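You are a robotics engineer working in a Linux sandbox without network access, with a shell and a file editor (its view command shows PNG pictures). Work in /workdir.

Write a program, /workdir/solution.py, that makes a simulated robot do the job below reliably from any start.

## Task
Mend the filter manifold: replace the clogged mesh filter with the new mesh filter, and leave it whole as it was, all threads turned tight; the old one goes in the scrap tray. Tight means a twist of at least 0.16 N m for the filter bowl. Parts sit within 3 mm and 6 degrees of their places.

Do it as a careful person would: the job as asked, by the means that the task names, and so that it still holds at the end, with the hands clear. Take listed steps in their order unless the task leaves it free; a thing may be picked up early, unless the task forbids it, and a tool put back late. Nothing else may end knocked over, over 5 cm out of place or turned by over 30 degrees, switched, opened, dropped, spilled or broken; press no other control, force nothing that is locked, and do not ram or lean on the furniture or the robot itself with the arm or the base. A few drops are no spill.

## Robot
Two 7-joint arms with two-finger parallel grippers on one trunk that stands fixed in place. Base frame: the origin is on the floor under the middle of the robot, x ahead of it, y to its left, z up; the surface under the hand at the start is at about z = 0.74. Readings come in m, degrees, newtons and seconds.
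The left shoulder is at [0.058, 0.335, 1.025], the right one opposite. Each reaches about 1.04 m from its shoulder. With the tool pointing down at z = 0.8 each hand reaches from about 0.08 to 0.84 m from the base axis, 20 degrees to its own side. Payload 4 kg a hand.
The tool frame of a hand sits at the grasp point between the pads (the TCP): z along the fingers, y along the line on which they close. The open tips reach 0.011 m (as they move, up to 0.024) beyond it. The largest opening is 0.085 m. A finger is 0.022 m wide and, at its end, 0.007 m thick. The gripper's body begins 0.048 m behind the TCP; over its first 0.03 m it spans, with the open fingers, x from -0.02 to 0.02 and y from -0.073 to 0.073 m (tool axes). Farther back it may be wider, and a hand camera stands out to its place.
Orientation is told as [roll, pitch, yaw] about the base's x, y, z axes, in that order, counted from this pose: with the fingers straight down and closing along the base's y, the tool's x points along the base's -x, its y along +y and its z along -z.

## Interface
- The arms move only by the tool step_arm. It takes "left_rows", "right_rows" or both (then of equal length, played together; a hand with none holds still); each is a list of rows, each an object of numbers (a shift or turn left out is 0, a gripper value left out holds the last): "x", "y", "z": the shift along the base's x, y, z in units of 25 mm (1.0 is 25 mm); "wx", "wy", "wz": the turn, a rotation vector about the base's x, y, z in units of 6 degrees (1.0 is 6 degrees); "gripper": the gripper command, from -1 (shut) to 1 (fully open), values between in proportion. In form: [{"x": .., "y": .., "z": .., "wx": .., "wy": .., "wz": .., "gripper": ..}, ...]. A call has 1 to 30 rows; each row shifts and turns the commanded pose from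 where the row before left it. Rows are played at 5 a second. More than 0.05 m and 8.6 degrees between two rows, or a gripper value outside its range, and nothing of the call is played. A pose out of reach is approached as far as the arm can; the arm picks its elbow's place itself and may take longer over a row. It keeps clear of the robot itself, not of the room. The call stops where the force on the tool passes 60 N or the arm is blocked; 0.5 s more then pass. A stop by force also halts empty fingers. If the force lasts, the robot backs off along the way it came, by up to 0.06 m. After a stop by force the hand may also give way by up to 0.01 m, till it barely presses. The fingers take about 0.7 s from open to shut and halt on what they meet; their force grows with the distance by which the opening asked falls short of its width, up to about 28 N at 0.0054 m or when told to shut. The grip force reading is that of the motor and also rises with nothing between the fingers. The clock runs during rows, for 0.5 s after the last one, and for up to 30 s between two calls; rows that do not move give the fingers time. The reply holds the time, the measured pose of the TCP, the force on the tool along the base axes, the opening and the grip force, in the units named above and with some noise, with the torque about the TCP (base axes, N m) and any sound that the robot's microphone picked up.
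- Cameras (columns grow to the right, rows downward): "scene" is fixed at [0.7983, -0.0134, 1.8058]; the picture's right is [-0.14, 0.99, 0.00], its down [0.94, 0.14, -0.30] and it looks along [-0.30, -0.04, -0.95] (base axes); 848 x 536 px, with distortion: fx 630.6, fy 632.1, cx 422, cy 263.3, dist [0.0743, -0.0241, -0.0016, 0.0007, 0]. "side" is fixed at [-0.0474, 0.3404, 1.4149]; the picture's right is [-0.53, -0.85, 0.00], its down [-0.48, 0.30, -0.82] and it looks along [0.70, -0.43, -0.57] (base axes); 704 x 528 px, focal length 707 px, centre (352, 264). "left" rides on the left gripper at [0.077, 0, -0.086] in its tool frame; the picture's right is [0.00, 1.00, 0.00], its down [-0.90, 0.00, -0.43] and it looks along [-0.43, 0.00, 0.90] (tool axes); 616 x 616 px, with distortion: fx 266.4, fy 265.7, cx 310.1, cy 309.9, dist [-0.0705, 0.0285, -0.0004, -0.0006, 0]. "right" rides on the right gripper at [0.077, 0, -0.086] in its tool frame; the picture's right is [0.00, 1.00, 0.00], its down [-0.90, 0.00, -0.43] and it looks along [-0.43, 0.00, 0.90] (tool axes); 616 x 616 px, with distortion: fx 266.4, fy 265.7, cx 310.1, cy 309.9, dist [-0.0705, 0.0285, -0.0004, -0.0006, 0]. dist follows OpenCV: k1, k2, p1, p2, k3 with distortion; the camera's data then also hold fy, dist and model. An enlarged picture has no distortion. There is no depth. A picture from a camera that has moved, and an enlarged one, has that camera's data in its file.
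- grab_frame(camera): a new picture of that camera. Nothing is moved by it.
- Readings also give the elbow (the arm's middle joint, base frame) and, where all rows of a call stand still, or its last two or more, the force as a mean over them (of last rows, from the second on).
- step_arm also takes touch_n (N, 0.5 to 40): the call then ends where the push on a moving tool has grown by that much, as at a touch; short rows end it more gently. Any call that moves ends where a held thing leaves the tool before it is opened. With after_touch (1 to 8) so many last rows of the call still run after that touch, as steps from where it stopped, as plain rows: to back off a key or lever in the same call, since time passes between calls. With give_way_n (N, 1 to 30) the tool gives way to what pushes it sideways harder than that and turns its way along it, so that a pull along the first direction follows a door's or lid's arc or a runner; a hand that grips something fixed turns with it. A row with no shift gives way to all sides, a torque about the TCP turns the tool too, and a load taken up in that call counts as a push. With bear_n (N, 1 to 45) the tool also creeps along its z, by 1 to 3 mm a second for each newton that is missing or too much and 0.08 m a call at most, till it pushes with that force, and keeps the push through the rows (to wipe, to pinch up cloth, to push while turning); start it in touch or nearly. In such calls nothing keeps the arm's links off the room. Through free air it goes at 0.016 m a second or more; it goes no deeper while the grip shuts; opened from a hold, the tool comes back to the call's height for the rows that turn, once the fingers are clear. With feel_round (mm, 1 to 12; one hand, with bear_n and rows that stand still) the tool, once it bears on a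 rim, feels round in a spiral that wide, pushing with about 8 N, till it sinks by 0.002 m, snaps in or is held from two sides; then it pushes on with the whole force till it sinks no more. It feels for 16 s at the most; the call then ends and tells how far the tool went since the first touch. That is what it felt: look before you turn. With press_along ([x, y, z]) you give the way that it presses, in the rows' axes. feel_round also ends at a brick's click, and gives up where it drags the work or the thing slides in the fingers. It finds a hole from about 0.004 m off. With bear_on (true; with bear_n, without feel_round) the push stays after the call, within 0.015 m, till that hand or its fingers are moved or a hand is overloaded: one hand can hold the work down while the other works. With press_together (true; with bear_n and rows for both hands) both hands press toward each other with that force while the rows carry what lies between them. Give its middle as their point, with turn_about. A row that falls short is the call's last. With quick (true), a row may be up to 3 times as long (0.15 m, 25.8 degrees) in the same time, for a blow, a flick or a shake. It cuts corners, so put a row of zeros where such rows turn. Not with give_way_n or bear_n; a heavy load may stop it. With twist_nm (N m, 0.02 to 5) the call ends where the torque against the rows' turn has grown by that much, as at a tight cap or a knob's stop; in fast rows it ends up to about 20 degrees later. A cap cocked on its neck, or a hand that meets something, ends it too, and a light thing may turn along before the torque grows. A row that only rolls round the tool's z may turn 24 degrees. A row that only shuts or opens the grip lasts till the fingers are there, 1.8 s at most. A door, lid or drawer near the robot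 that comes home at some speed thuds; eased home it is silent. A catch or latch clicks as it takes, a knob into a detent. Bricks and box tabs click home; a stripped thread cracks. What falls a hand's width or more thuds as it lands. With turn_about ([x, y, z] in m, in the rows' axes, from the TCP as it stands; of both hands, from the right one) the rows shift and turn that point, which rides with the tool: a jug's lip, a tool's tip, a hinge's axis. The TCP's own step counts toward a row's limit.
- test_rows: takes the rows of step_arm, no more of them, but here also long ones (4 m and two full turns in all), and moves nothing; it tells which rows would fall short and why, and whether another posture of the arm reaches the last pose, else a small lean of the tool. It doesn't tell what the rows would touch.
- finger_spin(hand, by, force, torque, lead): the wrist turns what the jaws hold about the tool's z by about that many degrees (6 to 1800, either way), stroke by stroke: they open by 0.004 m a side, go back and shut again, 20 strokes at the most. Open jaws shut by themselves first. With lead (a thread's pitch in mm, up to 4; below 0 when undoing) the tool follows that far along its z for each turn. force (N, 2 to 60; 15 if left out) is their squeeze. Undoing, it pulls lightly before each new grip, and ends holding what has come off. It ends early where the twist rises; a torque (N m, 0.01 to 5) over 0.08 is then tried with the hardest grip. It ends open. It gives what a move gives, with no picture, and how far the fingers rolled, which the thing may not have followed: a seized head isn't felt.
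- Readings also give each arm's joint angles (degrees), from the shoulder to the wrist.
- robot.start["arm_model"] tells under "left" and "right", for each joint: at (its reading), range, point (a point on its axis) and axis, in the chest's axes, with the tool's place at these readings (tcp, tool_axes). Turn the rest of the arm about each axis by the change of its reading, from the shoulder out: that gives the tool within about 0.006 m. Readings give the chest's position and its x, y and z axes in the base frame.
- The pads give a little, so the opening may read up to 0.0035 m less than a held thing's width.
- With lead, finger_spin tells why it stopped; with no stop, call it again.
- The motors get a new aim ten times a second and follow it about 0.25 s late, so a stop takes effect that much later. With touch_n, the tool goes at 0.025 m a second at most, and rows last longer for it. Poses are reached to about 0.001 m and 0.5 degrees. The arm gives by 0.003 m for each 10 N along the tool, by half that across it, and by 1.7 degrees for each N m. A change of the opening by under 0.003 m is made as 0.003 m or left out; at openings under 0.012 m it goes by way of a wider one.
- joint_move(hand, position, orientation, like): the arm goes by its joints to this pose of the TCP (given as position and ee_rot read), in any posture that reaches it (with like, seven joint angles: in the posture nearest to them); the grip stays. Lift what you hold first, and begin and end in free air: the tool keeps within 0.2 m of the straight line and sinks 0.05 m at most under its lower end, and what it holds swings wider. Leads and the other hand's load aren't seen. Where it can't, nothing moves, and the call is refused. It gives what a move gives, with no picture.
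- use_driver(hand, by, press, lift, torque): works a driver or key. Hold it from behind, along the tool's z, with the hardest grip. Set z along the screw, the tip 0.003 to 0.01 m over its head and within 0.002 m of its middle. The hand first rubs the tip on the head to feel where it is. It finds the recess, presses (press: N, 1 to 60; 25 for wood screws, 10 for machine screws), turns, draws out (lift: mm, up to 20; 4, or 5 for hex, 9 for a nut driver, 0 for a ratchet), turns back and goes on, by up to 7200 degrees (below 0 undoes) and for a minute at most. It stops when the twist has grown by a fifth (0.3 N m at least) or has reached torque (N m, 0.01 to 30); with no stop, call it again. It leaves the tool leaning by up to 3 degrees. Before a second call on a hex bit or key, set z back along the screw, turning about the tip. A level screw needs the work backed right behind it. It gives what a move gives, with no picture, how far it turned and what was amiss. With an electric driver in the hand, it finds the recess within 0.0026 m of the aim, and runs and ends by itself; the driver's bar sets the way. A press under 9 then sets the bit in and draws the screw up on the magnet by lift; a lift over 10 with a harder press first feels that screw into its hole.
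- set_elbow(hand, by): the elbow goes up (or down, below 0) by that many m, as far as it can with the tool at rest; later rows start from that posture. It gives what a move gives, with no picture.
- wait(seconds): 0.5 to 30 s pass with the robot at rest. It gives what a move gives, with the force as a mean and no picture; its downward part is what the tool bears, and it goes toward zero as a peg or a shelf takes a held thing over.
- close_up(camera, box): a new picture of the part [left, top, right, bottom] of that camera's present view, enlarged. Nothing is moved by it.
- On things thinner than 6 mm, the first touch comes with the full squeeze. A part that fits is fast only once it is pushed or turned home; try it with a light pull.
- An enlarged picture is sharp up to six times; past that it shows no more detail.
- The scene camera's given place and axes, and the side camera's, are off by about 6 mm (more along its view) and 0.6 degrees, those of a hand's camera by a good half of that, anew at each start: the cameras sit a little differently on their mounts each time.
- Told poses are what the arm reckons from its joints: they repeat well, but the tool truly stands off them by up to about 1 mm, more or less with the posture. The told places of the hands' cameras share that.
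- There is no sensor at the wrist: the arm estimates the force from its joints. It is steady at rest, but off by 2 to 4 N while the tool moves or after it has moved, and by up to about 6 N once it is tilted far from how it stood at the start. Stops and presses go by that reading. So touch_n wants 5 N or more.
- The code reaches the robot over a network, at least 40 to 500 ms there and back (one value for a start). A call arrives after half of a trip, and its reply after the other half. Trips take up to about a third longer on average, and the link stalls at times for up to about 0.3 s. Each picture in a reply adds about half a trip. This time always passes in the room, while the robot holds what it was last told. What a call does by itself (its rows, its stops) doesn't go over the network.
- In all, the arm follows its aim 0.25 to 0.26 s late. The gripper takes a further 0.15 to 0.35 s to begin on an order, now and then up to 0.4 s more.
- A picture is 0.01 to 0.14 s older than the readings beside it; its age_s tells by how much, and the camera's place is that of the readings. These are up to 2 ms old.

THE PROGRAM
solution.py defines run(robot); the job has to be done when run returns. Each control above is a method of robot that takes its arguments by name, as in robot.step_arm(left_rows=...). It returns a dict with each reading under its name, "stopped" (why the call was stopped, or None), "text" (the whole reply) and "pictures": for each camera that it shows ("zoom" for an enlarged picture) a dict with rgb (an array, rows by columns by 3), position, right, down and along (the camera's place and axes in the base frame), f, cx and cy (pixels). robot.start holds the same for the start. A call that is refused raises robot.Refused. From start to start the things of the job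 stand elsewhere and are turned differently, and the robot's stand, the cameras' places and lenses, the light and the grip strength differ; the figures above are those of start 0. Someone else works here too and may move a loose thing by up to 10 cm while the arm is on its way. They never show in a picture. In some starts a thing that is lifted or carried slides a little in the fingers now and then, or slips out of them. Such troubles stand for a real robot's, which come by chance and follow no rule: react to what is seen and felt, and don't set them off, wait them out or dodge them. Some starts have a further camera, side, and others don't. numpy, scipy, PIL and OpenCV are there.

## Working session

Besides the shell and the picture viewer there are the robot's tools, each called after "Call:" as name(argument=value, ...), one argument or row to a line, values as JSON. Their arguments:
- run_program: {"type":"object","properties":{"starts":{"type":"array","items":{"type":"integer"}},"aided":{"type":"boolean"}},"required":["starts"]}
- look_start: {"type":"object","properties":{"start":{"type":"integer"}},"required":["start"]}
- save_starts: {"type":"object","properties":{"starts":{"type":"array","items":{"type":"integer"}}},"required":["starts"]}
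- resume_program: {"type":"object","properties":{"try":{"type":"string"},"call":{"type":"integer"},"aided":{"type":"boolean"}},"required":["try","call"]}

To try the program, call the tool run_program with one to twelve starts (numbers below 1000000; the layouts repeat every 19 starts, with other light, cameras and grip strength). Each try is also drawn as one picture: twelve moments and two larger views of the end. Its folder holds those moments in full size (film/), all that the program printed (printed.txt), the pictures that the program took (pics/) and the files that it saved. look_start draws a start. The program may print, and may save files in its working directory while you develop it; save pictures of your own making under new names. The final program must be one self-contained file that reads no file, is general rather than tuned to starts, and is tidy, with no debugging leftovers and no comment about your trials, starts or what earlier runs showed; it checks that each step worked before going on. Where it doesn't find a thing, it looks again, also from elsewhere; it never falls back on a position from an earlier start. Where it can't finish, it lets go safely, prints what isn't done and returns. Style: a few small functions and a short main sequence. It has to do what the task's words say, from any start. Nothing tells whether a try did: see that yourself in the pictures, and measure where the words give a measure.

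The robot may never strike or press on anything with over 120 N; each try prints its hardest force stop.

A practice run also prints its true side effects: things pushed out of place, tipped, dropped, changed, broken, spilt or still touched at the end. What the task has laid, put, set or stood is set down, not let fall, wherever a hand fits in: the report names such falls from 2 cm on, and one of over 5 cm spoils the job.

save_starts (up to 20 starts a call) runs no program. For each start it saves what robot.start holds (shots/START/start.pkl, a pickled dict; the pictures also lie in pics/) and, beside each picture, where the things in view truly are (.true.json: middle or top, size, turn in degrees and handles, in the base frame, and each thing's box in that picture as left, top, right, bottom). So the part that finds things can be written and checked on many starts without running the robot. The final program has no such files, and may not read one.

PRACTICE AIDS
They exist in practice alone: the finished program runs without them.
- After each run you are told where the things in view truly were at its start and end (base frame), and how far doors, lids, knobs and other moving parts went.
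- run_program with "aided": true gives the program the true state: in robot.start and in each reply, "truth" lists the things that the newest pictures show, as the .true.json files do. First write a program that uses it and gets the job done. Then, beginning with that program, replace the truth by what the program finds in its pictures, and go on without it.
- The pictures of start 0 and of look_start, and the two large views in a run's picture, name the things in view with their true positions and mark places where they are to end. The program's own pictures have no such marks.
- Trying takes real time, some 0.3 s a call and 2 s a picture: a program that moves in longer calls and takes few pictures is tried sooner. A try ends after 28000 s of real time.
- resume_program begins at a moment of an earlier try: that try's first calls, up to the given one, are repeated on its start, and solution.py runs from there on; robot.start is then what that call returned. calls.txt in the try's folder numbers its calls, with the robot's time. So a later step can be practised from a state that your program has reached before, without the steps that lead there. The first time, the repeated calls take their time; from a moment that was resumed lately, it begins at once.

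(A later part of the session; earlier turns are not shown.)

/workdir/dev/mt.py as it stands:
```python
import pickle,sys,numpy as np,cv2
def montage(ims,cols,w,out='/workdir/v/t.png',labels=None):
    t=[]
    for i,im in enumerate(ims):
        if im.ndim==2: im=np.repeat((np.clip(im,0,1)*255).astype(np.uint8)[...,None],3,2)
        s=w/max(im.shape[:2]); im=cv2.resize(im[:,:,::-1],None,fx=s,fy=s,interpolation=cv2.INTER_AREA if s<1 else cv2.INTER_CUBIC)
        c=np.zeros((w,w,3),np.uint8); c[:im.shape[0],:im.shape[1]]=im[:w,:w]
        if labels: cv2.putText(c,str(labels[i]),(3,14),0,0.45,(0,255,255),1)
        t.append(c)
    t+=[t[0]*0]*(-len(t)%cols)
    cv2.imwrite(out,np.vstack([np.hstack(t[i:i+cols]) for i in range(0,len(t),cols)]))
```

```bash
cd /workdir && sed -n 900,1400p src/main.py
```

```text
        point, reach = near, grid(*[(-0.02 - part.half, 0, 0.02 + part.half)] * 2, [0])
        while len(cells):
            order = np.argsort(length(cells - near) + length(cells - point) - self.hand.faces(cells))
            point, cells = cells[order[0]], cells[order[1:]]
            if self.hand.faces(point) or self.face(point, 0.27, turn, 15):
                view = self.hand.view(point, 0.09 + 3.5 * part.half)
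                cells = cells[view.sample(view.free, np.vstack([point, cells])[:, None] + reach).min(1)[1:] < 0.5]
                for other, place in self.places.items():
                    fill(view.free, view.project(other.outline(place)), 0)
                yield self.bench_only(Sight(part, view, point))

    def candidates(self, part, near, heights):
        """Places that look like the part: first round a point, then all over the bench, from ever new sides."""
        cells, near = grid(np.arange(0.2, 1, 0.05), np.arange(-0.8, 0.81, 0.05), [BENCH]), np.r_[near[:2], BENCH]
        cells = cells[self.is_over_bench(cells) & (look_up(heights, cells) < BLOCK_TOP + 0.02)]
        close, right_side, left_side = length(cells - near) < 0.3, cells[:, 1] < 0.3, cells[:, 1] > 0.1
        for hand, chosen, turn in ((self.main, close, 45), (self.right, right_side, 135), (self.left, left_side, 135),
                                   (self.right, right_side, 315), (self.left, left_side, 315)):
            self.use(hand)
            for sight in self.sweep(part, cells[chosen], near, turn):
                places = [fit_resting([sight], place) for place in sight.guesses(heights) if sight.match(place) > 0.3]
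                likely = [place for place in places if sight.match(place) > 0.55 or belief([sight], place) > 0.4]
                yield from sorted(likely, key=lambda place: -belief([sight], place))

    def find(self, part, near, *guesses, floor=BENCH):
        """Find a part at one of the guessed places, or else anywhere on the bench."""
        self.places.pop(part, None)
        heights, tried = np.maximum(self.heights(), floor), []
        for place in chain(guesses, self.candidates(part, near, heights)):
            if all(length(place.centre - centre) > 0.02 for centre in tried):
                if self.inspect(part, place, heights):
                    return
                tried.append(place.centre)
        raise Unfinished(f'the {part.name} is nowhere in reach')

    def find_again(self, part, near):
        """Find a part on the manifold, where it was last seen, or else round a point."""
        seat = self.seat(part)
        last = self.places.pop(part, seat)
        self.use(self.main)
        sights = [self.sight(part, seat.centre) for turn in (45, 135) if self.face(seat.centre, 0.13, turn)]
        if sights and part is SPRING:
            seat = fit(sights, seat, 0.004 * np.eye(3)[:2])
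        if belief(sights, seat) > part.sure:
            self.places[part] = seat
        else:
            self.find(part, near, *([] if length(last.centre - seat.centre) < 0.015 else [last]))

    def glance(self, part):
        """Check from where the hand is that a part is at its place."""
        place = self.places[part]
        sight = self.sight(part, place.centre)
        if self.is_on_stem(part):
            there = belief([sight], place, 0.5) > part.sure
        else:
            fitted = fit_resting([sight], place)
            before, after = sight.match(place, 0.5), sight.match(fitted, 0.5)
            there = after > 0.4 and (length(fitted.centre - place.centre) < part.radius / 3 or after < before + 0.1)
        if not there:
            raise Mishap(f'the {part.name} is not at its place')

    def find_tray(self):
        near = self.tray[0] if self.tray else self.axis
        for distance, turn in product((0.2, 0.32), (45, 180, 315)):
            tray = self.face(near + BENCH * UP, distance, turn) and see_tray(self.hand.view())
            if tray:
                self.tray = tray
                return
        raise Unfinished('the scrap tray is not in sight')

    def survey(self):
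        self.left.go_home()
        self.right.go_home()
        self.use(self.right)
        views = self.right.first_views
        self.bench = see_bench(views)
        for corners in surroundings(self.bench) + see_leaflet(views[0]):
            build_up(self.fixtures, corners)
        self.find(BOWL, self.bench, floor=BLOCK_TOP)
        self.axis, self.tight_height = self.places[BOWL].centre * [1, 1, 0], self.places[BOWL].centre[2]
        for corners in see_manifold(views, self.axis):
            build_up(self.fixtures, corners)
        self.bare = see_bare(views, self.axis + grid(*[np.arange(-0.3, 0.31, 0.03)] * 2, [BENCH]))
        self.tray = next(filter(None, map(see_tray, views)), None)
        if not self.tray:
            self.find_tray()
        self.find(NEW, self.axis)
        self.choose_hands()
        self.feel_axis()
        self.places.update({part: self.seat(part) for part in (SPRING, OLD)})

    # moving the parts

    def usable(self, hand, poses, body, part, held):
        """For each pose, a cost that grows with strain and nearness to things; endless if it cannot be taken."""
        costs = np.maximum(hand.strain(poses), hand.strain(self.above(poses, held)))
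        costs[costs > 1] = np.inf
        for margin, cost in ((0.003, np.inf), (0.012, 0.5)):
            costs[lowest(poses, body, self.heights(margin, [part])) > poses[..., 2] - 0.001] += cost
        return costs

    def best_rest(self, hand, held, spots, lean, start):
        """Spot and yaw at which a held part is best set down, coming from a pose; None if there is none."""
        yaws = np.arange(0, 360, 15)
        poses = held.poses(spots, yaws, lean)
        if abs(poses[0, 4]) > 95:
            return None
        body = gripper_points(held.part.width, held.part.width + 0.012)
        costs = self.usable(hand, poses, body, held.part, held)
        costs += np.abs(wrapped(poses[:, 3] - start[3])) / 180 + np.repeat(np.arange(len(spots)), len(yaws)) / 10
        if lean:  # it should come to lie so that it can be stood up next
            later = poses * [1, 1, 1, 1, 0] + np.array([[[0, 0, 0.01, 0, -lean / 2]], [[0, 0, 0.01, 180, lean / 2]]])
            costs += 3 * self.usable(self.main, later, body, held.part, None).min(0).clip(0, 2)
        for i in np.argsort(costs)[:6]:
            if costs[i] < np.inf and hand.route(start, self.above(poses[i], held), *self.clearance(held)) is not None:
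                return spots[i // len(yaws)], yaws[i % len(yaws)]
        return None

    def plan(self, hand, part, spots, lean, most_tilt):
        """The grasp with the least tilt, at both ends, from which the part can be set on one of the spots."""
        place, options = self.places[part], []
        axes = [place.axis] if part is BOWL or place.stands else [place.axis, -place.axis]
        for axis, tilt in product(axes, range(-60, 51, 10)):
            for grasp, offset in grasps(part, Place(place.centre, axis), tilt):
                held = hold_at(part, Place(place.centre, axis), grasp[:3], tool_axes(grasp))
                tilts = np.array([tilt, held.poses(spots[:1], [0], lean)[0, 4]])
                if abs(tilts[1]) <= most_tilt:
                    options.append((np.maximum(tilts, -1.3 * tilts) @ [0.02, 0.05] + 30 * offset, grasp, held))
        for play in (0.012, 0.005) if options else ():
            opening, poses = part.width + 2 * play, np.array([grasp for _, grasp, _ in options])
            costs = self.usable(hand, poses, gripper_points(part.width, opening), part, None)
            costs += np.abs(wrapped(poses[:, 3] - hand.pose[3])) / 180 + [cost for cost, _, _ in options]
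            hopeless = []
            for i in np.argsort(costs)[:np.isfinite(costs).sum()]:
                cost, grasp, held = options[i]
                if hopeless.count(round(cost, 2)) < 2:
                    rest = self.best_rest(hand, held, spots, lean, self.above(grasp, held))
                    if rest:
                        self.places[part] = Place(place.centre, tool_axes(grasp) @ held.place.axis)
                        return Plan(grasp, opening, *rest, lean)
                    hopeless.append(round(cost, 2))
        return None

    def choose(self, part, goal):
        """A hand and a plan that take the part to its goal, or to where it is better placed for that."""
        there, bench = goal.spots(part), self.bench_spots(part)
        if self.places[part].stands and self.places[part].axis[2] > 0:
            ways = [(there, 0, 32), (there, 0, 72), (bench, 0, 62)]
        else:
            ways = [(there, 0, 52), (bench, 0, 62), (there, 0, 72), (bench, 0, 82), (bench, 90, 52), (bench, -90, 52)]
            if goal is self.scrap:
                ways[:0] = [(there, 90, 42), (there, -90, 42)]
        for way, hand in product(ways, self.hands):
            plan = len(way[0]) and self.plan(hand, part, *way)
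            if plan:
                return hand, plan
        return None, None

    def choose_rake(self, part):
        """A hand and a stroke of its shut fingers that leave a lying part with more room, or nearer by."""
        place, body = self.places[part], gripper_points(0)
        floor = place.centre[2] - part.extent(place.axis)
        room = MAP_CELL * cv2.distanceTransform(np.uint8(self.heights(0, [part]) < floor + 0.006), cv2.DIST_L2, 5)
        handy = self.axis + BENCH * UP - 0.16 * heading(0)

        def promise(way):
            points = place.centre + grid((-part.half, 0, part.half), (0.01, 0.03)) @ [place.axis, way]
            return np.sqrt(look_up(room, points).clip(0, 0.1)).mean() - 0.5 * length(place.centre + 0.04 * way - handy)

        ways = sorted((heading(bearing(place.axis) + turn) for turn in range(0, 360, 90)), key=promise, reverse=True)
        for way, hand in product([way for way in ways if promise(way) > promise(0 * way)], self.hands):
            starts = rakes(part, place, way)
            strokes = starts + np.linspace(0, 0.05, 5)[:, None, None] * np.r_[way, 0, 0]
            costs = self.usable(hand, strokes, body, part, None).max(0) + np.abs(starts[:, 4]) / 40
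            if costs.min() < np.inf:
                return hand, strokes[:, costs.argmin()]
        return None, None

    def pick(self, part, plan):
        hand, centre = self.hand, self.places[part].centre
        self.travel(self.above(plan.grasp, None))
        if length(centre - self.last_pick) > 0.004:  # else a search has just confirmed this place
            self.last_pick = centre
            self.glance(part)
        hand.jaws(plan.opening)
        if hand.lower(plan.grasp) > 0.004:
            raise Mishap(f'something is in the way of the {part.name}')
        hand.jaws(0)
        if not hand.holds(part):
            raise Mishap(f'the jaws missed the {part.name}')
        centre, axis = hold_at(part, self.places[part], hand.position, hand.axes).place
        if part is BOWL and self.is_on_stem(BOWL):
            self.ease_off()
        del self.places[part]
        self.held = Hold(part, Place(centre * [1, 0, 1], unit(axis * [1, 0, 1])))

    def rake(self, part, stroke):
        hand, (centre, axis) = self.hand, self.places[part]
        with suppress(Mishap):
            self.travel(self.above(stroke[0], None))
            hand.jaws(0)
            hand.lower(stroke[0])
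            hand.follow(stroke[1:], 0.004, touch_n=20)
        self.let_go()
        self.find(part, centre, Place(centre + (stroke[-1] - stroke[0])[:3] / 2, axis))

    def check_grip(self):
        """See how the held part sits in the jaws, which it may have slid or swung in."""
        (part, (centre, axis)), hand = self.held, self.hand
        place = Place(hand.position + hand.axes @ centre, hand.axes @ axis)
        sight, pivot = self.sight(part, place.centre), hand.axes[:, 1]
        self.check_hold()
        if part is BOWL:  # the shadows on the manifold are as dark as the bowl
            manifold = self.axis + grid((-0.06, 0.06), (-0.09, 0.09), (BENCH, BLOCK_TOP))
            fill(sight.view.free, sight.view.project(manifold), 0)
        slid = fit([sight], place, [0.008 * place.axis])
        swung = fit([sight], slid, [0.008 * place.axis, 0.003 * np.cross(pivot, place.axis)], [4 * pivot])
        if sight.match(swung, 0.3) > max(0.5, sight.match(slid, 0.3) + 0.045):
            self.held = hold_at(part, swung, hand.position, hand.axes)
        elif sight.match(slid, 0.3) > 0.5 and slid.centre[2] < place.centre[2] + 0.001:  # nothing slides upward
            self.held = hold_at(part, slid, hand.position, hand.axes)

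    def set_down(self, spot, yaw, lean):
        hand, part = self.hand, self.held.part
        self.travel(self.above(self.held.poses([spot], [yaw], lean)[0], self.held))
        self.check_grip()
        pose = self.held.poses([spot], [yaw], lean)[0]
        self.travel(self.above(pose, self.held))
        if hand.lower(pose, beyond=0.015) > 0.003 and length((spot - self.axis)[:2]) < 0.001:
            self.check_hold()
            hand.feel_in()
        self.check_hold()
        if not -0.012 < hand.position[2] - pose[2] < 0.006:
            raise Mishap(f'the {part.name} did not come to rest where it should')
        axis = heading(yaw) * np.sign(lean) if lean else UP
        self.places[part], self.held = Place(spot + part.extent(axis) * UP, axis), None
        hand.jaws(part.width + 0.016)
        self.rise()
        hand.jaws(FULL_GAP)
        self.glance(part)

    def let_go(self):
        """Set down whatever the hand still holds, and lift the open hand clear."""
        hand = self.hand
        if self.held and hand.holds(self.held.part):
            with suppress(Mishap):
                self.rise()
                rest = self.best_rest(hand, self.held, self.bench_spots(self.held.part), 0, hand.pose)
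                if rest:
                    self.set_down(*rest, 0)
        if self.held and hand.holds(self.held.part):
            hand.lower(hand.at_height(BENCH + 0.02))
        self.held = None
        if hand.gap > 0.005:
            hand.jaws(min(FULL_GAP, hand.gap + 0.016))
        hand.follow([self.above(hand.pose, None)], 0.02)
        hand.jaws(FULL_GAP)

    def recover(self, part):
        """After a mishap, learn anew where the part is, and the spring that the bowl may have hit."""
        near = self.hand.position
        self.let_go()
        self.find_again(part, near)
        if part is BOWL and not self.is_on_stem(BOWL) and self.is_on_stem(SPRING):
            self.find_again(SPRING, self.axis)

    def carry(self, part, goal):
        """Take a part to its goal, or a step toward it; tell whether a hand could take it as it lies."""
        hand, plan = self.choose(part, goal)
        if plan:
            self.use(hand)
            try:
                self.pick(part, plan)
                self.set_down(plan.spot, plan.yaw, plan.lean)
            except Mishap as mishap:
                print(f'Trying again: {mishap}.')
                self.recover(part)
                if isinstance(mishap, Slip) and goal is not self.aside and goal.has(part):
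                    self.set_anew(part, goal)
        return bool(plan)

    def set_anew(self, part, goal):
        """Take up a part that has fallen into its goal, and set it down there with care."""
        for _ in range(4):
            if self.carry(part, goal) or not self.make_room(part):
                return

    def make_room(self, part):
        """Move a loose part that crowds this one, or else rake this one out; tell whether either could be done."""
        centre, room = self.places[part].centre, 0.085 if self.places[part].stands else 0.145
        for other in (BOWL, NEW, SPRING):
            crowds = other is not part and length(self.places[other].centre - centre) < room
            if crowds and not self.is_on_stem(other) and self.carry(other, self.aside):
                return True
        hand, stroke = self.choose_rake(part)
        if hand:
            self.use(hand)
            self.rake(part, stroke)
        return bool(hand)

    def bring(self, parts, goal):
        """Move the parts to the goal in their order, till they are all there."""
        for _ in range(12 + len(parts)):
            part = next((part for part in parts if not goal.has(part)), None)
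            if part is None:
                return
            if part is BOWL and self.is_on_stem(BOWL):
                self.unscrew()
            if not (self.carry(part, goal) or self.make_room(part)):
                raise Unfinished(f'no hand can take the {part.name} as it lies')
        raise Unfinished(f'the {part.name} is not {goal.name}')

    def open_up(self):
        self.bring([BOWL, SPRING], self.aside)

    def discard(self):
        for _ in range(4):
            self.find_tray()
            if self.is_in_tray(OLD):
                return
            self.bring([OLD], self.scrap)
        raise Unfinished('the clogged mesh filter is not in the scrap tray')

    # the thread

    def choose_hands(self):
        """The right hand works the thread, unless that is a stretch for it and the left one is nearer."""
        right, left = (length((self.axis - hand.shoulder)[:2]) for hand in (self.right, self.left))
        self.main = self.left if right > max(0.675, left) else self.right

    def straddle_bowl(self, height, roll):
        """Put the open jaws round the bowl, with the wrist wound back for this roll."""
        self.use(self.main)
        centre = self.axis + height * UP
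        pose = np.r_[centre + (BOWL.hold + 0.005) * UP, self.hand.yaw_at(centre, 180) - roll / 2, 0]
        self.travel(self.above(pose + [0, 0, 0, 0, 10], None))
        self.hand.jaws(BOWL.width + 0.02)
        if self.hand.lower(pose) > 0.004:
            raise Mishap('the jaws do not go round the filter bowl')
        return pose

    def grip_bowl(self, pose):
        self.hand.follow([pose])
        self.hand.jaws(0)
        if not self.hand.holds(BOWL):
            raise Mishap('the jaws do not hold the filter bowl')

    def shift_grip(self, degrees):
        self.hand.jaws(BOWL.width + 0.02)
        self.hand.roll(degrees)

    def feel_axis(self):
        """Pinch the fixed bowl from four sides: the jaws draw the hand onto the thread's axis."""
        pose, shift = self.straddle_bowl(self.tight_height, -270), np.zeros(3)
        for turn in (-90, -90, -90, 0):
            self.grip_bowl(pose)
            across = unit(self.hand.axes[:, 1] * [1, 1, 0])
            shift += across * ((self.hand.position - self.axis) @ across) / 2
            self.shift_grip(turn)
            pose[3] += turn
        self.axis = self.axis + shift

    def ease_off(self):
        """Turn the held bowl back a little, as its thread may have caught again, and lift it with a light pull."""
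        resting = self.hand.pose + [0, 0, 0, 15, 0]
        self.hand.follow([resting])
        self.hand.follow([resting + [0, 0, 0.011, 0, 0]], 0.003, touch_n=12)
        if self.hand.position[2] < resting[2] + 0.008:
            self.hand.lower(resting)
            raise Mishap('the filter bowl is still on its thread')

    def unscrew(self):
        """Turn the bowl off its thread, and leave it resting on the neck."""
        with suppress(Mishap):
            pose = self.straddle_bowl(self.places[BOWL].centre[2], STROKE)
            for stroke in range(6):
                if stroke:
                    self.shift_grip(-STROKE)
                self.grip_bowl(pose)
                self.hand.roll(STROKE)
                pose[2] += PITCH * STROKE / 360 * (stroke < 4)
            self.places[BOWL] = self.seat(BOWL)
        self.let_go()

    def screw_on(self):
        """Screw the bowl on; tell whether it takes the full twist without turning further."""
        hand, pose = self.main, self.straddle_bowl(BOWL.seat, -STROKE)
        for _ in range(4):
            self.grip_bowl(pose)
            hand.step([{'z': -0.1}])
            hand.roll(-STROKE)
            self.shift_grip(STROKE)
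            pose[2] -= PITCH * STROKE / 360
        hand.roll(-60)
        for _ in range(6):
            hand.reply = hand.robot.finger_spin(hand=hand.side, by=360, force=30, torque=TWIST, lead=1000 * PITCH)
            if hand.reply['stopped'] and abs(hand.reply['fingers rolled']) < 6:
                return True
        return False

    def tighten(self):
        """Tell whether the bowl could be screwed tight and then stands as low as it did."""
        tight = False
        with suppress(Mishap):
            tight = self.screw_on()
        self.let_go()
        self.find(BOWL, self.axis, Place(self.axis + self.tight_height * UP, UP))
        return tight and abs(self.places[BOWL].centre[2] - self.tight_height) < 0.0025

    def reassemble(self):
        for _ in range(3):
            self.bring([NEW, SPRING, BOWL], self.manifold)
            if self.tighten():
                return
            print('Trying again: the filter bowl did not go home.')
            self.bring([BOWL], self.aside)
            self.find_again(SPRING, self.axis)
        raise Unfinished('the filter bowl does not go home')

    def withdraw(self):
        with suppress(self.hand.robot.Refused):
            self.let_go()
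            self.park()


def run(robot):
    job = Job(robot)
    steps = {'find the parts': job.survey,
             'take off the bowl and the spring': job.open_up,
             'put the clogged filter in the scrap tray': job.discard,
             'fit the new filter, the spring and the bowl, turned tight': job.reassemble}
    try:
        for name in list(steps):
            steps[name]()
            del steps[name]
        print('Done: the new filter is in, the bowl is tight and the old filter is in the scrap tray.')
    except (Unfinished, Mishap, robot.Refused) as reason:
        print(f'Stopped: {reason}. Not done: {"; ".join(steps)}.')
    job.withdraw()
```

```bash
cd /workdir && cp src/main.py solution.py && python -c "import ast;ast.parse(open('solution.py').read())" && grep -n "truth\|open(\|debug\|inject" solution.py
```

```text
(no output)
```

Call:
run_program(
  starts=[101,102,103,104,105,106,107,108,109,110,111,112],
)

```text
start 101: the program ran to its end; ended at 737 s after 308 calls; force stops 0; side effects: none; picture: runs/022_start101/film.png
truly, at the start (base frame, m): new mesh filter middle [0.812, -0.29, 0.778], turned 50.0 degrees; filter bowl middle [0.625, -0.035, 0.841], turned -90.0 degrees; scrap tray top [0.645, 0.195, 0.743], turned -90.0 degrees; scrap tray middle [0.645, 0.195, 0.755], turned -90.0 degrees
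truly, at the end (base frame, m): new mesh filter middle [0.626, -0.035, 0.826], turned 51.0 degrees; filter bowl middle [0.625, -0.035, 0.841], turned -133.0 degrees; clogged mesh filter middle [0.62, 0.17, 0.782], turned -60.0 degrees; scrap tray top [0.645, 0.195, 0.743], turned -90.0 degrees
Done: the new filter is in, the bowl is tight and the old filter is in the scrap tray.

start 102: the program ran to its end; ended at 710 s after 325 calls; force stops 0; side effects: none; picture: runs/022_start102/film.png
truly, at the start (base frame, m): new mesh filter middle [0.648, -0.254, 0.778], turned 30.0 degrees; filter bowl middle [0.575, -0.135, 0.841], turned -90.0 degrees; scrap tray top [0.595, 0.095, 0.743], turned -90.0 degrees; scrap tray middle [0.595, 0.095, 0.755], turned -90.0 degrees
truly, at the end (base frame, m): new mesh filter middle [0.576, -0.136, 0.826], turned 30.0 degrees; filter bowl middle [0.575, -0.135, 0.841], turned -77.0 degrees; clogged mesh filter middle [0.596, 0.096, 0.782], turned -90.0 degrees; scrap tray top [0.595, 0.095, 0.743], turned -90.0 degrees
Trying again: the jaws missed the filter spring.
Done: the new filter is in, the bowl is tight and the old filter is in the scrap tray.

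start 103: the program ran to its end; ended at 593 s after 282 calls; force stops 0; side effects: none; picture: runs/022_start103/film.png
truly, at the start (base frame, m): new mesh filter middle [0.634, -0.174, 0.778], turned 2.0 degrees; filter bowl middle [0.575, 0.015, 0.841], turned -90.0 degrees; scrap tray top [0.595, 0.245, 0.743], turned -90.0 degrees; scrap tray middle [0.595, 0.245, 0.755], turned -90.0 degrees
truly, at the end (base frame, m): new mesh filter middle [0.575, 0.014, 0.826], turned 2.0 degrees; filter bowl middle [0.575, 0.015, 0.841], turned -131.0 degrees; clogged mesh filter middle [0.571, 0.221, 0.782], turned -60.0 degrees; scrap tray top [0.595, 0.245, 0.743], turned -90.0 degrees
Done: the new filter is in, the bowl is tight and the old filter is in the scrap tray.

start 104: the program ran to its end; ended at 717 s after 334 calls; force stops 0; side effects: none; picture: runs/022_start104/film.png
truly, at the start (base frame, m): new mesh filter middle [0.487, -0.078, 0.778], turned 74.0 degrees; filter bowl middle [0.525, 0.015, 0.841], turned -90.0 degrees; scrap tray top [0.545, 0.245, 0.743], turned -90.0 degrees; scrap tray middle [0.545, 0.245, 0.755], turned -90.0 degrees
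truly, at the end (base frame, m): new mesh filter middle [0.525, 0.015, 0.826], turned 89.0 degrees; filter bowl middle [0.525, 0.015, 0.841], turned -98.0 degrees; clogged mesh filter middle [0.546, 0.244, 0.782], turned -60.0 degrees; scrap tray top [0.545, 0.245, 0.743], turned -90.0 degrees
Trying again: the jaws missed the filter spring.
Trying again: the filter bowl is not at its place.
Done: the new filter is in, the bowl is tight and the old filter is in the scrap tray.

start 105: the program ran to its end; ended at 587 s after 279 calls; force stops 0; side effects: none; picture: runs/022_start105/film.png
truly, at the start (base frame, m): new mesh filter middle [0.602, -0.118, 0.778], turned 69.0 degrees; filter bowl middle [0.675, -0.135, 0.841], turned -90.0 degrees; scrap tray top [0.695, 0.095, 0.743], turned -90.0 degrees; scrap tray middle [0.695, 0.095, 0.755], turned -90.0 degrees
truly, at the end (base frame, m): new mesh filter middle [0.675, -0.134, 0.826], turned 69.0 degrees; filter bowl middle [0.675, -0.135, 0.841], turned -133.0 degrees; clogged mesh filter middle [0.697, 0.071, 0.782], turned -75.0 degrees; scrap tray top [0.695, 0.095, 0.743], turned -90.0 degrees
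Done: the new filter is in, the bowl is tight and the old filter is in the scrap tray.

start 106: the program ran to its end; ended at 755 s after 327 calls; force stops 0; side effects: none; picture: runs/022_start106/film.png
truly, at the start (base frame, m): new mesh filter middle [0.648, -0.151, 0.778], turned -133.0 degrees; filter bowl middle [0.575, -0.135, 0.841], turned -90.0 degrees; scrap tray top [0.595, 0.095, 0.743], turned -90.0 degrees
truly, at the end (base frame, m): new mesh filter middle [0.575, -0.134, 0.826], turned -133.0 degrees; filter bowl middle [0.575, -0.135, 0.841], turned -75.0 degrees; clogged mesh filter middle [0.596, 0.095, 0.782], turned -90.0 degrees; scrap tray top [0.595, 0.095, 0.743], turned -90.0 degrees
Trying again: the filter bowl slipped out.
Done: the new filter is in, the bowl is tight and the old filter is in the scrap tray.

start 107: the program ran to its end; ended at 626 s after 285 calls; force stops 0; side effects: none; picture: runs/022_start107/film.png
truly, at the start (base frame, m): new mesh filter middle [0.693, -0.14, 0.778], turned 12.0 degrees; filter bowl middle [0.575, 0.065, 0.841], turned -90.0 degrees; scrap tray top [0.595, 0.295, 0.743], turned -90.0 degrees
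truly, at the end (base frame, m): new mesh filter middle [0.575, 0.065, 0.826], turned 27.0 degrees; filter bowl middle [0.575, 0.065, 0.841], turned -115.0 degrees; clogged mesh filter middle [0.571, 0.293, 0.782], turned -54.0 degrees; scrap tray top [0.595, 0.295, 0.743], turned -90.0 degrees
Done: the new filter is in, the bowl is tight and the old filter is in the scrap tray.

start 108: the program ran to its end; ended at 631 s after 295 calls; force stops 0; side effects: none; picture: runs/022_start108/film.png
truly, at the start (base frame, m): new mesh filter middle [0.529, -0.175, 0.778], turned -7.0 degrees; filter bowl middle [0.625, 0.015, 0.841], turned -90.0 degrees; scrap tray top [0.645, 0.245, 0.743], turned -90.0 degrees; scrap tray middle [0.645, 0.245, 0.755], turned -90.0 degrees
truly, at the end (base frame, m): new mesh filter middle [0.625, 0.015, 0.826], turned -8.0 degrees; filter bowl middle [0.625, 0.015, 0.841], turned -119.0 degrees; clogged mesh filter middle [0.646, 0.219, 0.782], turned -75.0 degrees; scrap tray top [0.645, 0.245, 0.743], turned -90.0 degrees
Done: the new filter is in, the bowl is tight and the old filter is in the scrap tray.

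start 109: the program ran to its end; ended at 633 s after 277 calls; force stops 0; side effects: none; picture: runs/022_start109/film.png
truly, at the start (base frame, m): new mesh filter middle [0.534, -0.131, 0.778], turned -97.0 degrees; filter bowl middle [0.525, -0.035, 0.841], turned -90.0 degrees; scrap tray top [0.545, 0.195, 0.743], turned -90.0 degrees
truly, at the end (base frame, m): new mesh filter middle [0.525, -0.035, 0.826], turned -97.0 degrees; filter bowl middle [0.525, -0.035, 0.841], turned -87.0 degrees; clogged mesh filter middle [0.544, 0.171, 0.782], turned -98.0 degrees; scrap tray top [0.545, 0.195, 0.743], turned -90.0 degrees
Done: the new filter is in, the bowl is tight and the old filter is in the scrap tray.

start 110: the program ran to its end; ended at 589 s after 285 calls; force stops 0; side effects: none; picture: runs/022_start110/film.png
truly, at the start (base frame, m): new mesh filter middle [0.387, -0.07, 0.778], turned -49.0 degrees; filter bowl middle [0.525, -0.035, 0.841], turned -90.0 degrees; scrap tray top [0.545, 0.195, 0.743], turned -90.0 degrees; scrap tray middle [0.545, 0.195, 0.755], turned -90.0 degrees
truly, at the end (base frame, m): new mesh filter middle [0.526, -0.035, 0.826], turned -80.0 degrees; filter bowl middle [0.525, -0.035, 0.841], turned -105.0 degrees; clogged mesh filter middle [0.518, 0.195, 0.782], turned -90.0 degrees; scrap tray top [0.545, 0.195, 0.743], turned -90.0 degrees
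Done: the new filter is in, the bowl is tight and the old filter is in the scrap tray.

start 111: the program ran to its end; ended at 785 s after 323 calls; force stops 0; side effects: none; picture: runs/022_start111/film.png
truly, at the start (base frame, m): new mesh filter middle [0.618, 0.057, 0.778], turned -55.0 degrees; filter bowl middle [0.525, -0.035, 0.841], turned -90.0 degrees; scrap tray top [0.545, 0.195, 0.743], turned -90.0 degrees; scrap tray middle [0.545, 0.195, 0.755], turned -90.0 degrees
truly, at the end (base frame, m): new mesh filter middle [0.525, -0.034, 0.826], turned -69.0 degrees; filter bowl middle [0.525, -0.035, 0.841], turned -84.0 degrees; clogged mesh filter middle [0.545, 0.17, 0.782], turned -90.0 degrees; scrap tray top [0.545, 0.195, 0.743], turned -90.0 degrees
Trying again: the filter bowl slipped out.
Done: the new filter is in, the bowl is tight and the old filter is in the scrap tray.

start 112: the program ran to its end; ended at 584 s after 281 calls; force stops 0; side effects: none; picture: runs/022_start112/film.png
truly, at the start (base frame, m): new mesh filter middle [0.581, -0.159, 0.778], turned 63.0 degrees; filter bowl middle [0.575, -0.035, 0.841], turned -90.0 degrees; scrap tray top [0.595, 0.195, 0.743], turned -90.0 degrees; scrap tray middle [0.595, 0.195, 0.755], turned -90.0 degrees
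truly, at the end (base frame, m): new mesh filter middle [0.575, -0.036, 0.826], turned 62.0 degrees; filter bowl middle [0.575, -0.035, 0.841], turned -86.0 degrees; clogged mesh filter middle [0.597, 0.194, 0.782], turned -60.0 degrees; scrap tray top [0.595, 0.195, 0.743], turned -90.0 degrees
Done: the new filter is in, the bowl is tight and the old filter is in the scrap tray.
```

```bash
cd /workdir && ls runs/022_start102 runs/022_start102/film | head -40; ls runs/022_start102/pics | wc -l; head -c 1500 runs/022_start102/calls.txt; echo; for s in 101 102 103 104 105 106 107 108 109 110 111 112; do echo == $s; grep -n finger_spin runs/022_start$s/calls.txt | cut -c1-250; done
```

```text
runs/022_start102:
calls.txt
film
film.png
pics
printed.txt
solution.py

runs/022_start102/film:
00_0s.png
01_25s.png
02_52s.png
03_92s.png
04_135s.png
05_171s.png
06_241s.png
07_306s.png
08_382s.png
09_477s.png
10_593s.png
11_710s.png
110
1 1.0 s step_arm
2 4.1 s joint_move
3 5.1 s step_arm
4 13.3 s joint_move
5 17.0 s step_arm
6 18.2 s wait
7 18.4 s close_up
8 21.2 s step_arm
9 22.5 s wait
10 22.7 s close_up
11 24.7 s step_arm
12 25.9 s wait
13 26.1 s close_up
14 28.1 s step_arm
15 29.3 s wait
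16 29.6 s close_up
17 31.9 s step_arm
18 33.0 s wait
19 33.3 s close_up
20 37.7 s step_arm
21 42.8 s wait
22 43.1 s close_up
23 45.9 s step_arm
24 47.2 s wait
25 47.4 s close_up
26 51.6 s step_arm
27 52.8 s wait
28 53.0 s close_up
29 56.6 s step_arm
30 57.8 s wait
31 58.0 s close_up
32 61.6 s step_arm
33 62.6 s step_arm
34 63.8 s wait
35 64.0 s close_up
36 84.6 s wait
37 84.8 s close_up
38 92.5 s step_arm
39 94.2 s step_arm
40 95.2 s step_arm
41 96.4 s wait
42 96.6 s close_up
43 100.5 s step_arm
44 101.7 s wait
45 101.9 s close_up
46 105.5 s step_arm
47 106.7 s wait
48 106.9 s close_up
49 110.5 s step_arm
50 111.7 s wait
51 111.9 s close_up
52 126.5 s step_arm
53 128.9 s step_arm
54 129.8 s step_arm
55 131.3 s step_arm
56 134.9 s step_arm
57 135.8 s step_arm
58 137.8 s step_arm
59 139.2 s step_arm
60 141.0 s step_arm
61 141.9 s step_arm
62 143.9 s step_arm
63 145.2 s step_arm
64 147.1 s step_arm
65 148.0 s step_arm
66 150.4 s step_arm
67 151.7 s step_arm
68 153.8 s step_arm
69 154.8 s step_arm
70 156.8 s step_arm
71 158.1 s step_arm
72 159.1 s step_arm
73 160.6 s step_arm
74 162.0 s step_arm
75 162.9 s step_arm
76 163.9 s step_arm
77 167.4 s step_arm
78 168.6 s step_arm
79 170.6 s step_arm
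80 175.5 s step_arm
81 177.4 s
== 101
283:283 658.2 s finger_spin
284:284 671.5 s finger_spin
== 102
297:297 634.1 s finger_spin
298:298 647.1 s finger_spin
== 103
256:256 524.8 s finger_spin
257:257 537.1 s finger_spin
== 104
308:308 644.0 s finger_spin
309:309 656.4 s finger_spin
== 105
252:252 516.4 s finger_spin
253:253 530.5 s finger_spin
== 106
302:302 680.0 s finger_spin
303:303 692.5 s finger_spin
== 107
259:259 552.7 s finger_spin
260:260 566.2 s finger_spin
== 108
268:268 556.7 s finger_spin
269:269 570.1 s finger_spin
== 109
250:250 557.4 s finger_spin
251:251 570.9 s finger_spin
== 110
259:259 520.4 s finger_spin
260:260 533.0 s finger_spin
== 111
296:296 707.8 s finger_spin
297:297 720.7 s finger_spin
== 112
254:254 514.0 s finger_spin
255:255 527.1 s finger_spin
```

View /workdir/runs/022_start104/film.png

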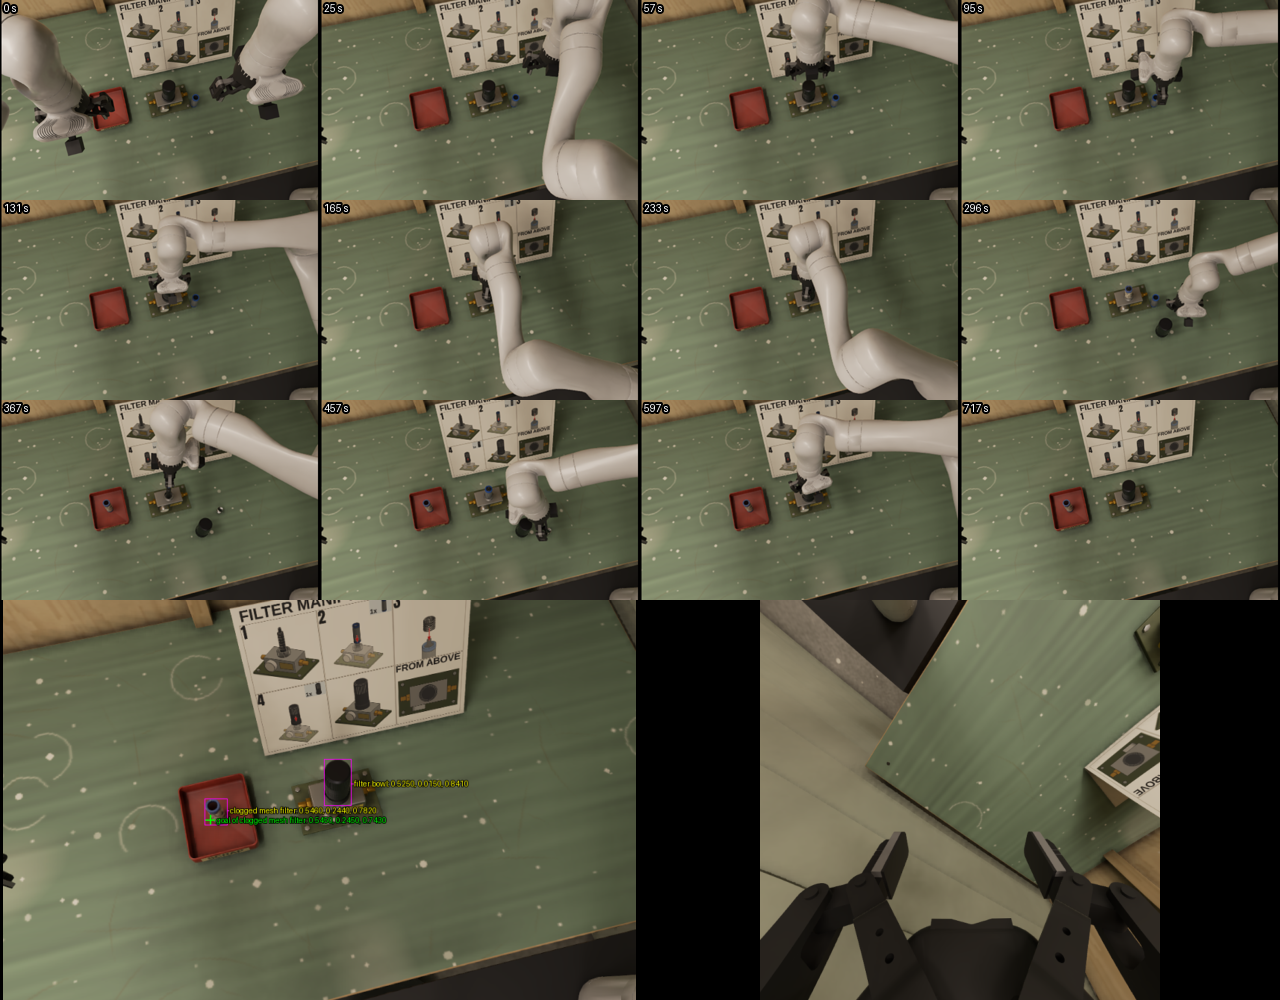

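```bash
cd /workdir && ls runs/022_start104/pics | tr '\n' ' '; echo; ls runs/022_start102/pics | tr '\n' ' '; cat dev/sh.py; awk '{print}' runs/022_start104/calls.txt | sed -n 170,260p | tr '\n' ';'
```

```text
000_left.json 000_left.png 000_right.json 000_right.png 000_scene.json 000_scene.png 000_side.json 000_side.png 009_zoom.json 009_zoom.png 013_zoom.json 013_zoom.png 016_zoom.json 016_zoom.png 020_zoom.json 020_zoom.png 023_zoom.json 023_zoom.png 028_zoom.json 028_zoom.png 032_zoom.json 032_zoom.png 036_zoom.json 036_zoom.png 039_zoom.json 039_zoom.png 043_zoom.json 043_zoom.png 047_zoom.json 047_zoom.png 053_zoom.json 053_zoom.png 058_zoom.json 058_zoom.png 062_zoom.json 062_zoom.png 066_zoom.json 066_zoom.png 137_zoom.json 137_zoom.png 147_zoom.json 147_zoom.png 154_zoom.json 154_zoom.png 158_zoom.json 158_zoom.png 165_zoom.json 165_zoom.png 173_zoom.json 173_zoom.png 176_zoom.json 176_zoom.png 180_zoom.json 180_zoom.png 188_zoom.json 188_zoom.png 196_zoom.json 196_zoom.png 199_zoom.json 199_zoom.png 205_zoom.json 205_zoom.png 214_zoom.json 214_zoom.png 221_zoom.json 221_zoom.png 224_zoom.json 224_zoom.png 236_zoom.json 236_zoom.png 240_zoom.json 240_zoom.png 243_zoom.json 243_zoom.png 246_zoom.json 246_zoom.png 251_zoom.json 251_zoom.png 254_zoom.json 254_zoom.png 256_zoom.json 256_zoom.png 261_zoom.json 261_zoom.png 265_zoom.json 265_zoom.png 268_zoom.json 268_zoom.png 271_zoom.json 271_zoom.png 274_zoom.json 274_zoom.png 282_zoom.json 282_zoom.png 290_zoom.json 290_zoom.png 294_zoom.json 294_zoom.png 301_zoom.json 301_zoom.png 308_zoom.json 308_zoom.png 317_zoom.json 317_zoom.png 320_zoom.json 320_zoom.png 360_zoom.json 360_zoom.png 363_zoom.json 363_zoom.png 368_zoom.json 368_zoom.png 371_zoom.json 371_zoom.png 
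000_left.json 000_left.png 000_right.json 000_right.png 000_scene.json 000_scene.png 000_side.json 000_side.png 009_zoom.json 009_zoom.png 013_zoom.json 013_zoom.png 017_zoom.json 017_zoom.png 020_zoom.json 020_zoom.png 024_zoom.json 024_zoom.png 029_zoom.json 029_zoom.png 032_zoom.json 032_zoom.png 036_zoom.json 036_zoom.png 040_zoom.json 040_zoom.png 045_zoom.json 045_zoom.png 048_zoom.json 048_zoom.png 054_zoom.json 054_zoom.png 058_zoom.json 058_zoom.png 062_zoom.json 062_zoom.png 065_zoom.json 065_zoom.png 137_zoom.json 137_zoom.png 147_zoom.json 147_zoom.png 154_zoom.json 154_zoom.png 158_zoom.json 158_zoom.png 165_zoom.json 165_zoom.png 173_zoom.json 173_zoom.png 176_zoom.json 176_zoom.png 179_zoom.json 179_zoom.png 188_zoom.json 188_zoom.png 196_zoom.json 196_zoom.png 199_zoom.json 199_zoom.png 202_zoom.json 202_zoom.png 211_zoom.json 211_zoom.png 219_zoom.json 219_zoom.png 222_zoom.json 222_zoom.png 231_zoom.json 231_zoom.png 235_zoom.json 235_zoom.png 238_zoom.json 238_zoom.png 241_zoom.json 241_zoom.png 245_zoom.json 245_zoom.png 248_zoom.json 248_zoom.png 250_zoom.json 250_zoom.png 256_zoom.json 256_zoom.png 259_zoom.json 259_zoom.png 263_zoom.json 263_zoom.png 266_zoom.json 266_zoom.png 270_zoom.json 270_zoom.png 277_zoom.json 277_zoom.png 286_zoom.json 286_zoom.png 289_zoom.json 289_zoom.png 297_zoom.json 297_zoom.png 306_zoom.json 306_zoom.png 348_zoom.json 348_zoom.png 351_zoom.json 351_zoom.png 356_zoom.json 356_zoom.png 360_zoom.json 360_zoom.png import sys,time,pickle,glob; sys.path.insert(0,'src'); sys.path.insert(0,'dev')
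from main import *
import main
from mt import montage
PARTS={p.name:p for p in (NEW,OLD,SPRING,BOWL)}
def load(run): return pickle.load(open(f'runs/{run}/shots.pkl','rb'))
def raw(s): return cv2.imdecode(s['jpg'],1)
def view(s): return View(s['origin'],s['axes'],s['focal'],s['middle'],(raw(s)*s['balance']).astype(np.float32),cv2.imdecode(s['free'],0).astype(np.float32))
def true(s,part):
    t=s['truth'].get(part.name)
    return t and (np.array(t['centre']),t['tilt'],t['yaw'])
def overlay(s,part,place,im=None,col=(255,0,0)):
    im=raw(s).copy() if im is None else im; v=view(s)
    d=draw(part,place,v,np.zeros(2),im.shape[:2])
    im[cv2.morphologyEx(d,cv2.MORPH_GRADIENT,np.ones((2,2)))>0.1]=col
    im[cv2.morphologyEx(v.free,cv2.MORPH_GRADIENT,np.ones((2,2)))>0.1]=(255,255,0)
    return im
if __name__=='__main__':
    ims=[];lab=[]
    for a in sys.argv[3:]:
        run,ids=a.split(':'); D=load(run)['shots']
        for i in map(int,ids.split(',')):
            s=D[i]; lab.append(f'{run} #{i} {s["caller"]}')
            if 'part' in s:
                p=PARTS[s['part']]; t=true(s,p)
                ims+=[overlay(s,p,Place(t[0],UP)) if t and t[1]<20 else raw(s),Sight(p,view(s),s['args'][0]).cue]; lab.append('')
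            else: ims.append(raw(s))
    montage(ims,int(sys.argv[1]),int(sys.argv[2]),labels=lab)
170 352.9 s step_arm;171 354.0 s wait;172 354.1 s close_up;173 355.8 s step_arm;174 360.1 s step_arm;175 362.0 s step_arm;176 363.4 s step_arm;177 365.5 s step_arm;178 366.3 s step_arm;179 367.5 s wait;180 367.6 s close_up;181 369.0 s step_arm;182 374.9 s step_arm;183 376.4 s step_arm;184 377.7 s step_arm;185 379.6 s step_arm;186 380.8 s wait;187 380.9 s close_up;188 384.7 s step_arm;189 385.9 s wait;190 386.0 s close_up;191 387.9 s step_arm;192 393.5 s step_arm;193 395.2 s step_arm;194 397.2 s step_arm;195 399.1 s step_arm;196 405.9 s step_arm;197 407.9 s step_arm;198 408.9 s step_arm;199 410.1 s wait;200 410.2 s close_up;201 413.9 s step_arm;202 414.8 s step_arm;203 415.9 s wait;204 416.1 s close_up;205 419.8 s step_arm;206 421.0 s wait;207 421.1 s close_up;208 424.9 s step_arm;209 426.0 s wait;210 426.2 s close_up;211 429.9 s step_arm;212 430.8 s step_arm;213 431.9 s wait;214 432.2 s close_up;215 436.0 s step_arm;216 437.1 s wait;217 437.3 s close_up;218 441.0 s wait;219 441.1 s close_up;220 448.9 s step_arm;221 450.9 s step_arm;222 451.8 s step_arm;223 453.0 s wait;224 453.1 s close_up;225 456.9 s step_arm;226 458.1 s wait;227 458.2 s close_up;228 462.0 s step_arm;229 463.2 s wait;230 463.3 s close_up;231 467.1 s step_arm;232 468.2 s wait;233 468.4 s close_up;234 478.0 s step_arm;235 479.1 s wait;236 479.3 s close_up;237 481.2 s step_arm;238 486.8 s step_arm;239 488.6 s step_arm;240 489.9 s step_arm;241 493.1 s step_arm;242 494.2 s wait;243 494.4 s close_up;244 496.1 s step_arm;245 497.0 s step_arm;246 500.1 s step_arm;247 501.3 s step_arm;248 502.4 s step_arm;249 504.1 s step_arm;250 505.2 s wait;251 505.4 s close_up;252 510.2 s step_arm;253 511.3 s wait;254 511.5 s close_up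;255 514.0 s step_arm;256 517.2 s step_arm;257 519.0 s step_arm;258 520.1 s step_arm;259 522.6 s step_arm;260 523.8 s wait;
```

```bash
cd /workdir && cat > dev/pics.py <<'E'
import sys; sys.path.insert(0,'dev')
import cv2
from mt import montage
ims=[];lab=[]
for a in sys.argv[3:]:
    run,ids=a.split(':')
    for i in ids.split(','):
        ims.append(cv2.imread(f'runs/{run}/pics/{int(i):03d}_zoom.png')[...,::-1].copy()); lab.append(f'{run[-3:]} #{i}')
montage(ims,int(sys.argv[1]),int(sys.argv[2]),labels=lab)
E
python dev/pics.py 6 250 022_start104:173,176,224,236,240,243,246,251,256,261,274,282,290,294,301,308,317,320 022_start102:173,176,222,231,235,238,241,245,248,250,256,259,270,277,286,289,297,306
```

```text
(no output)
```

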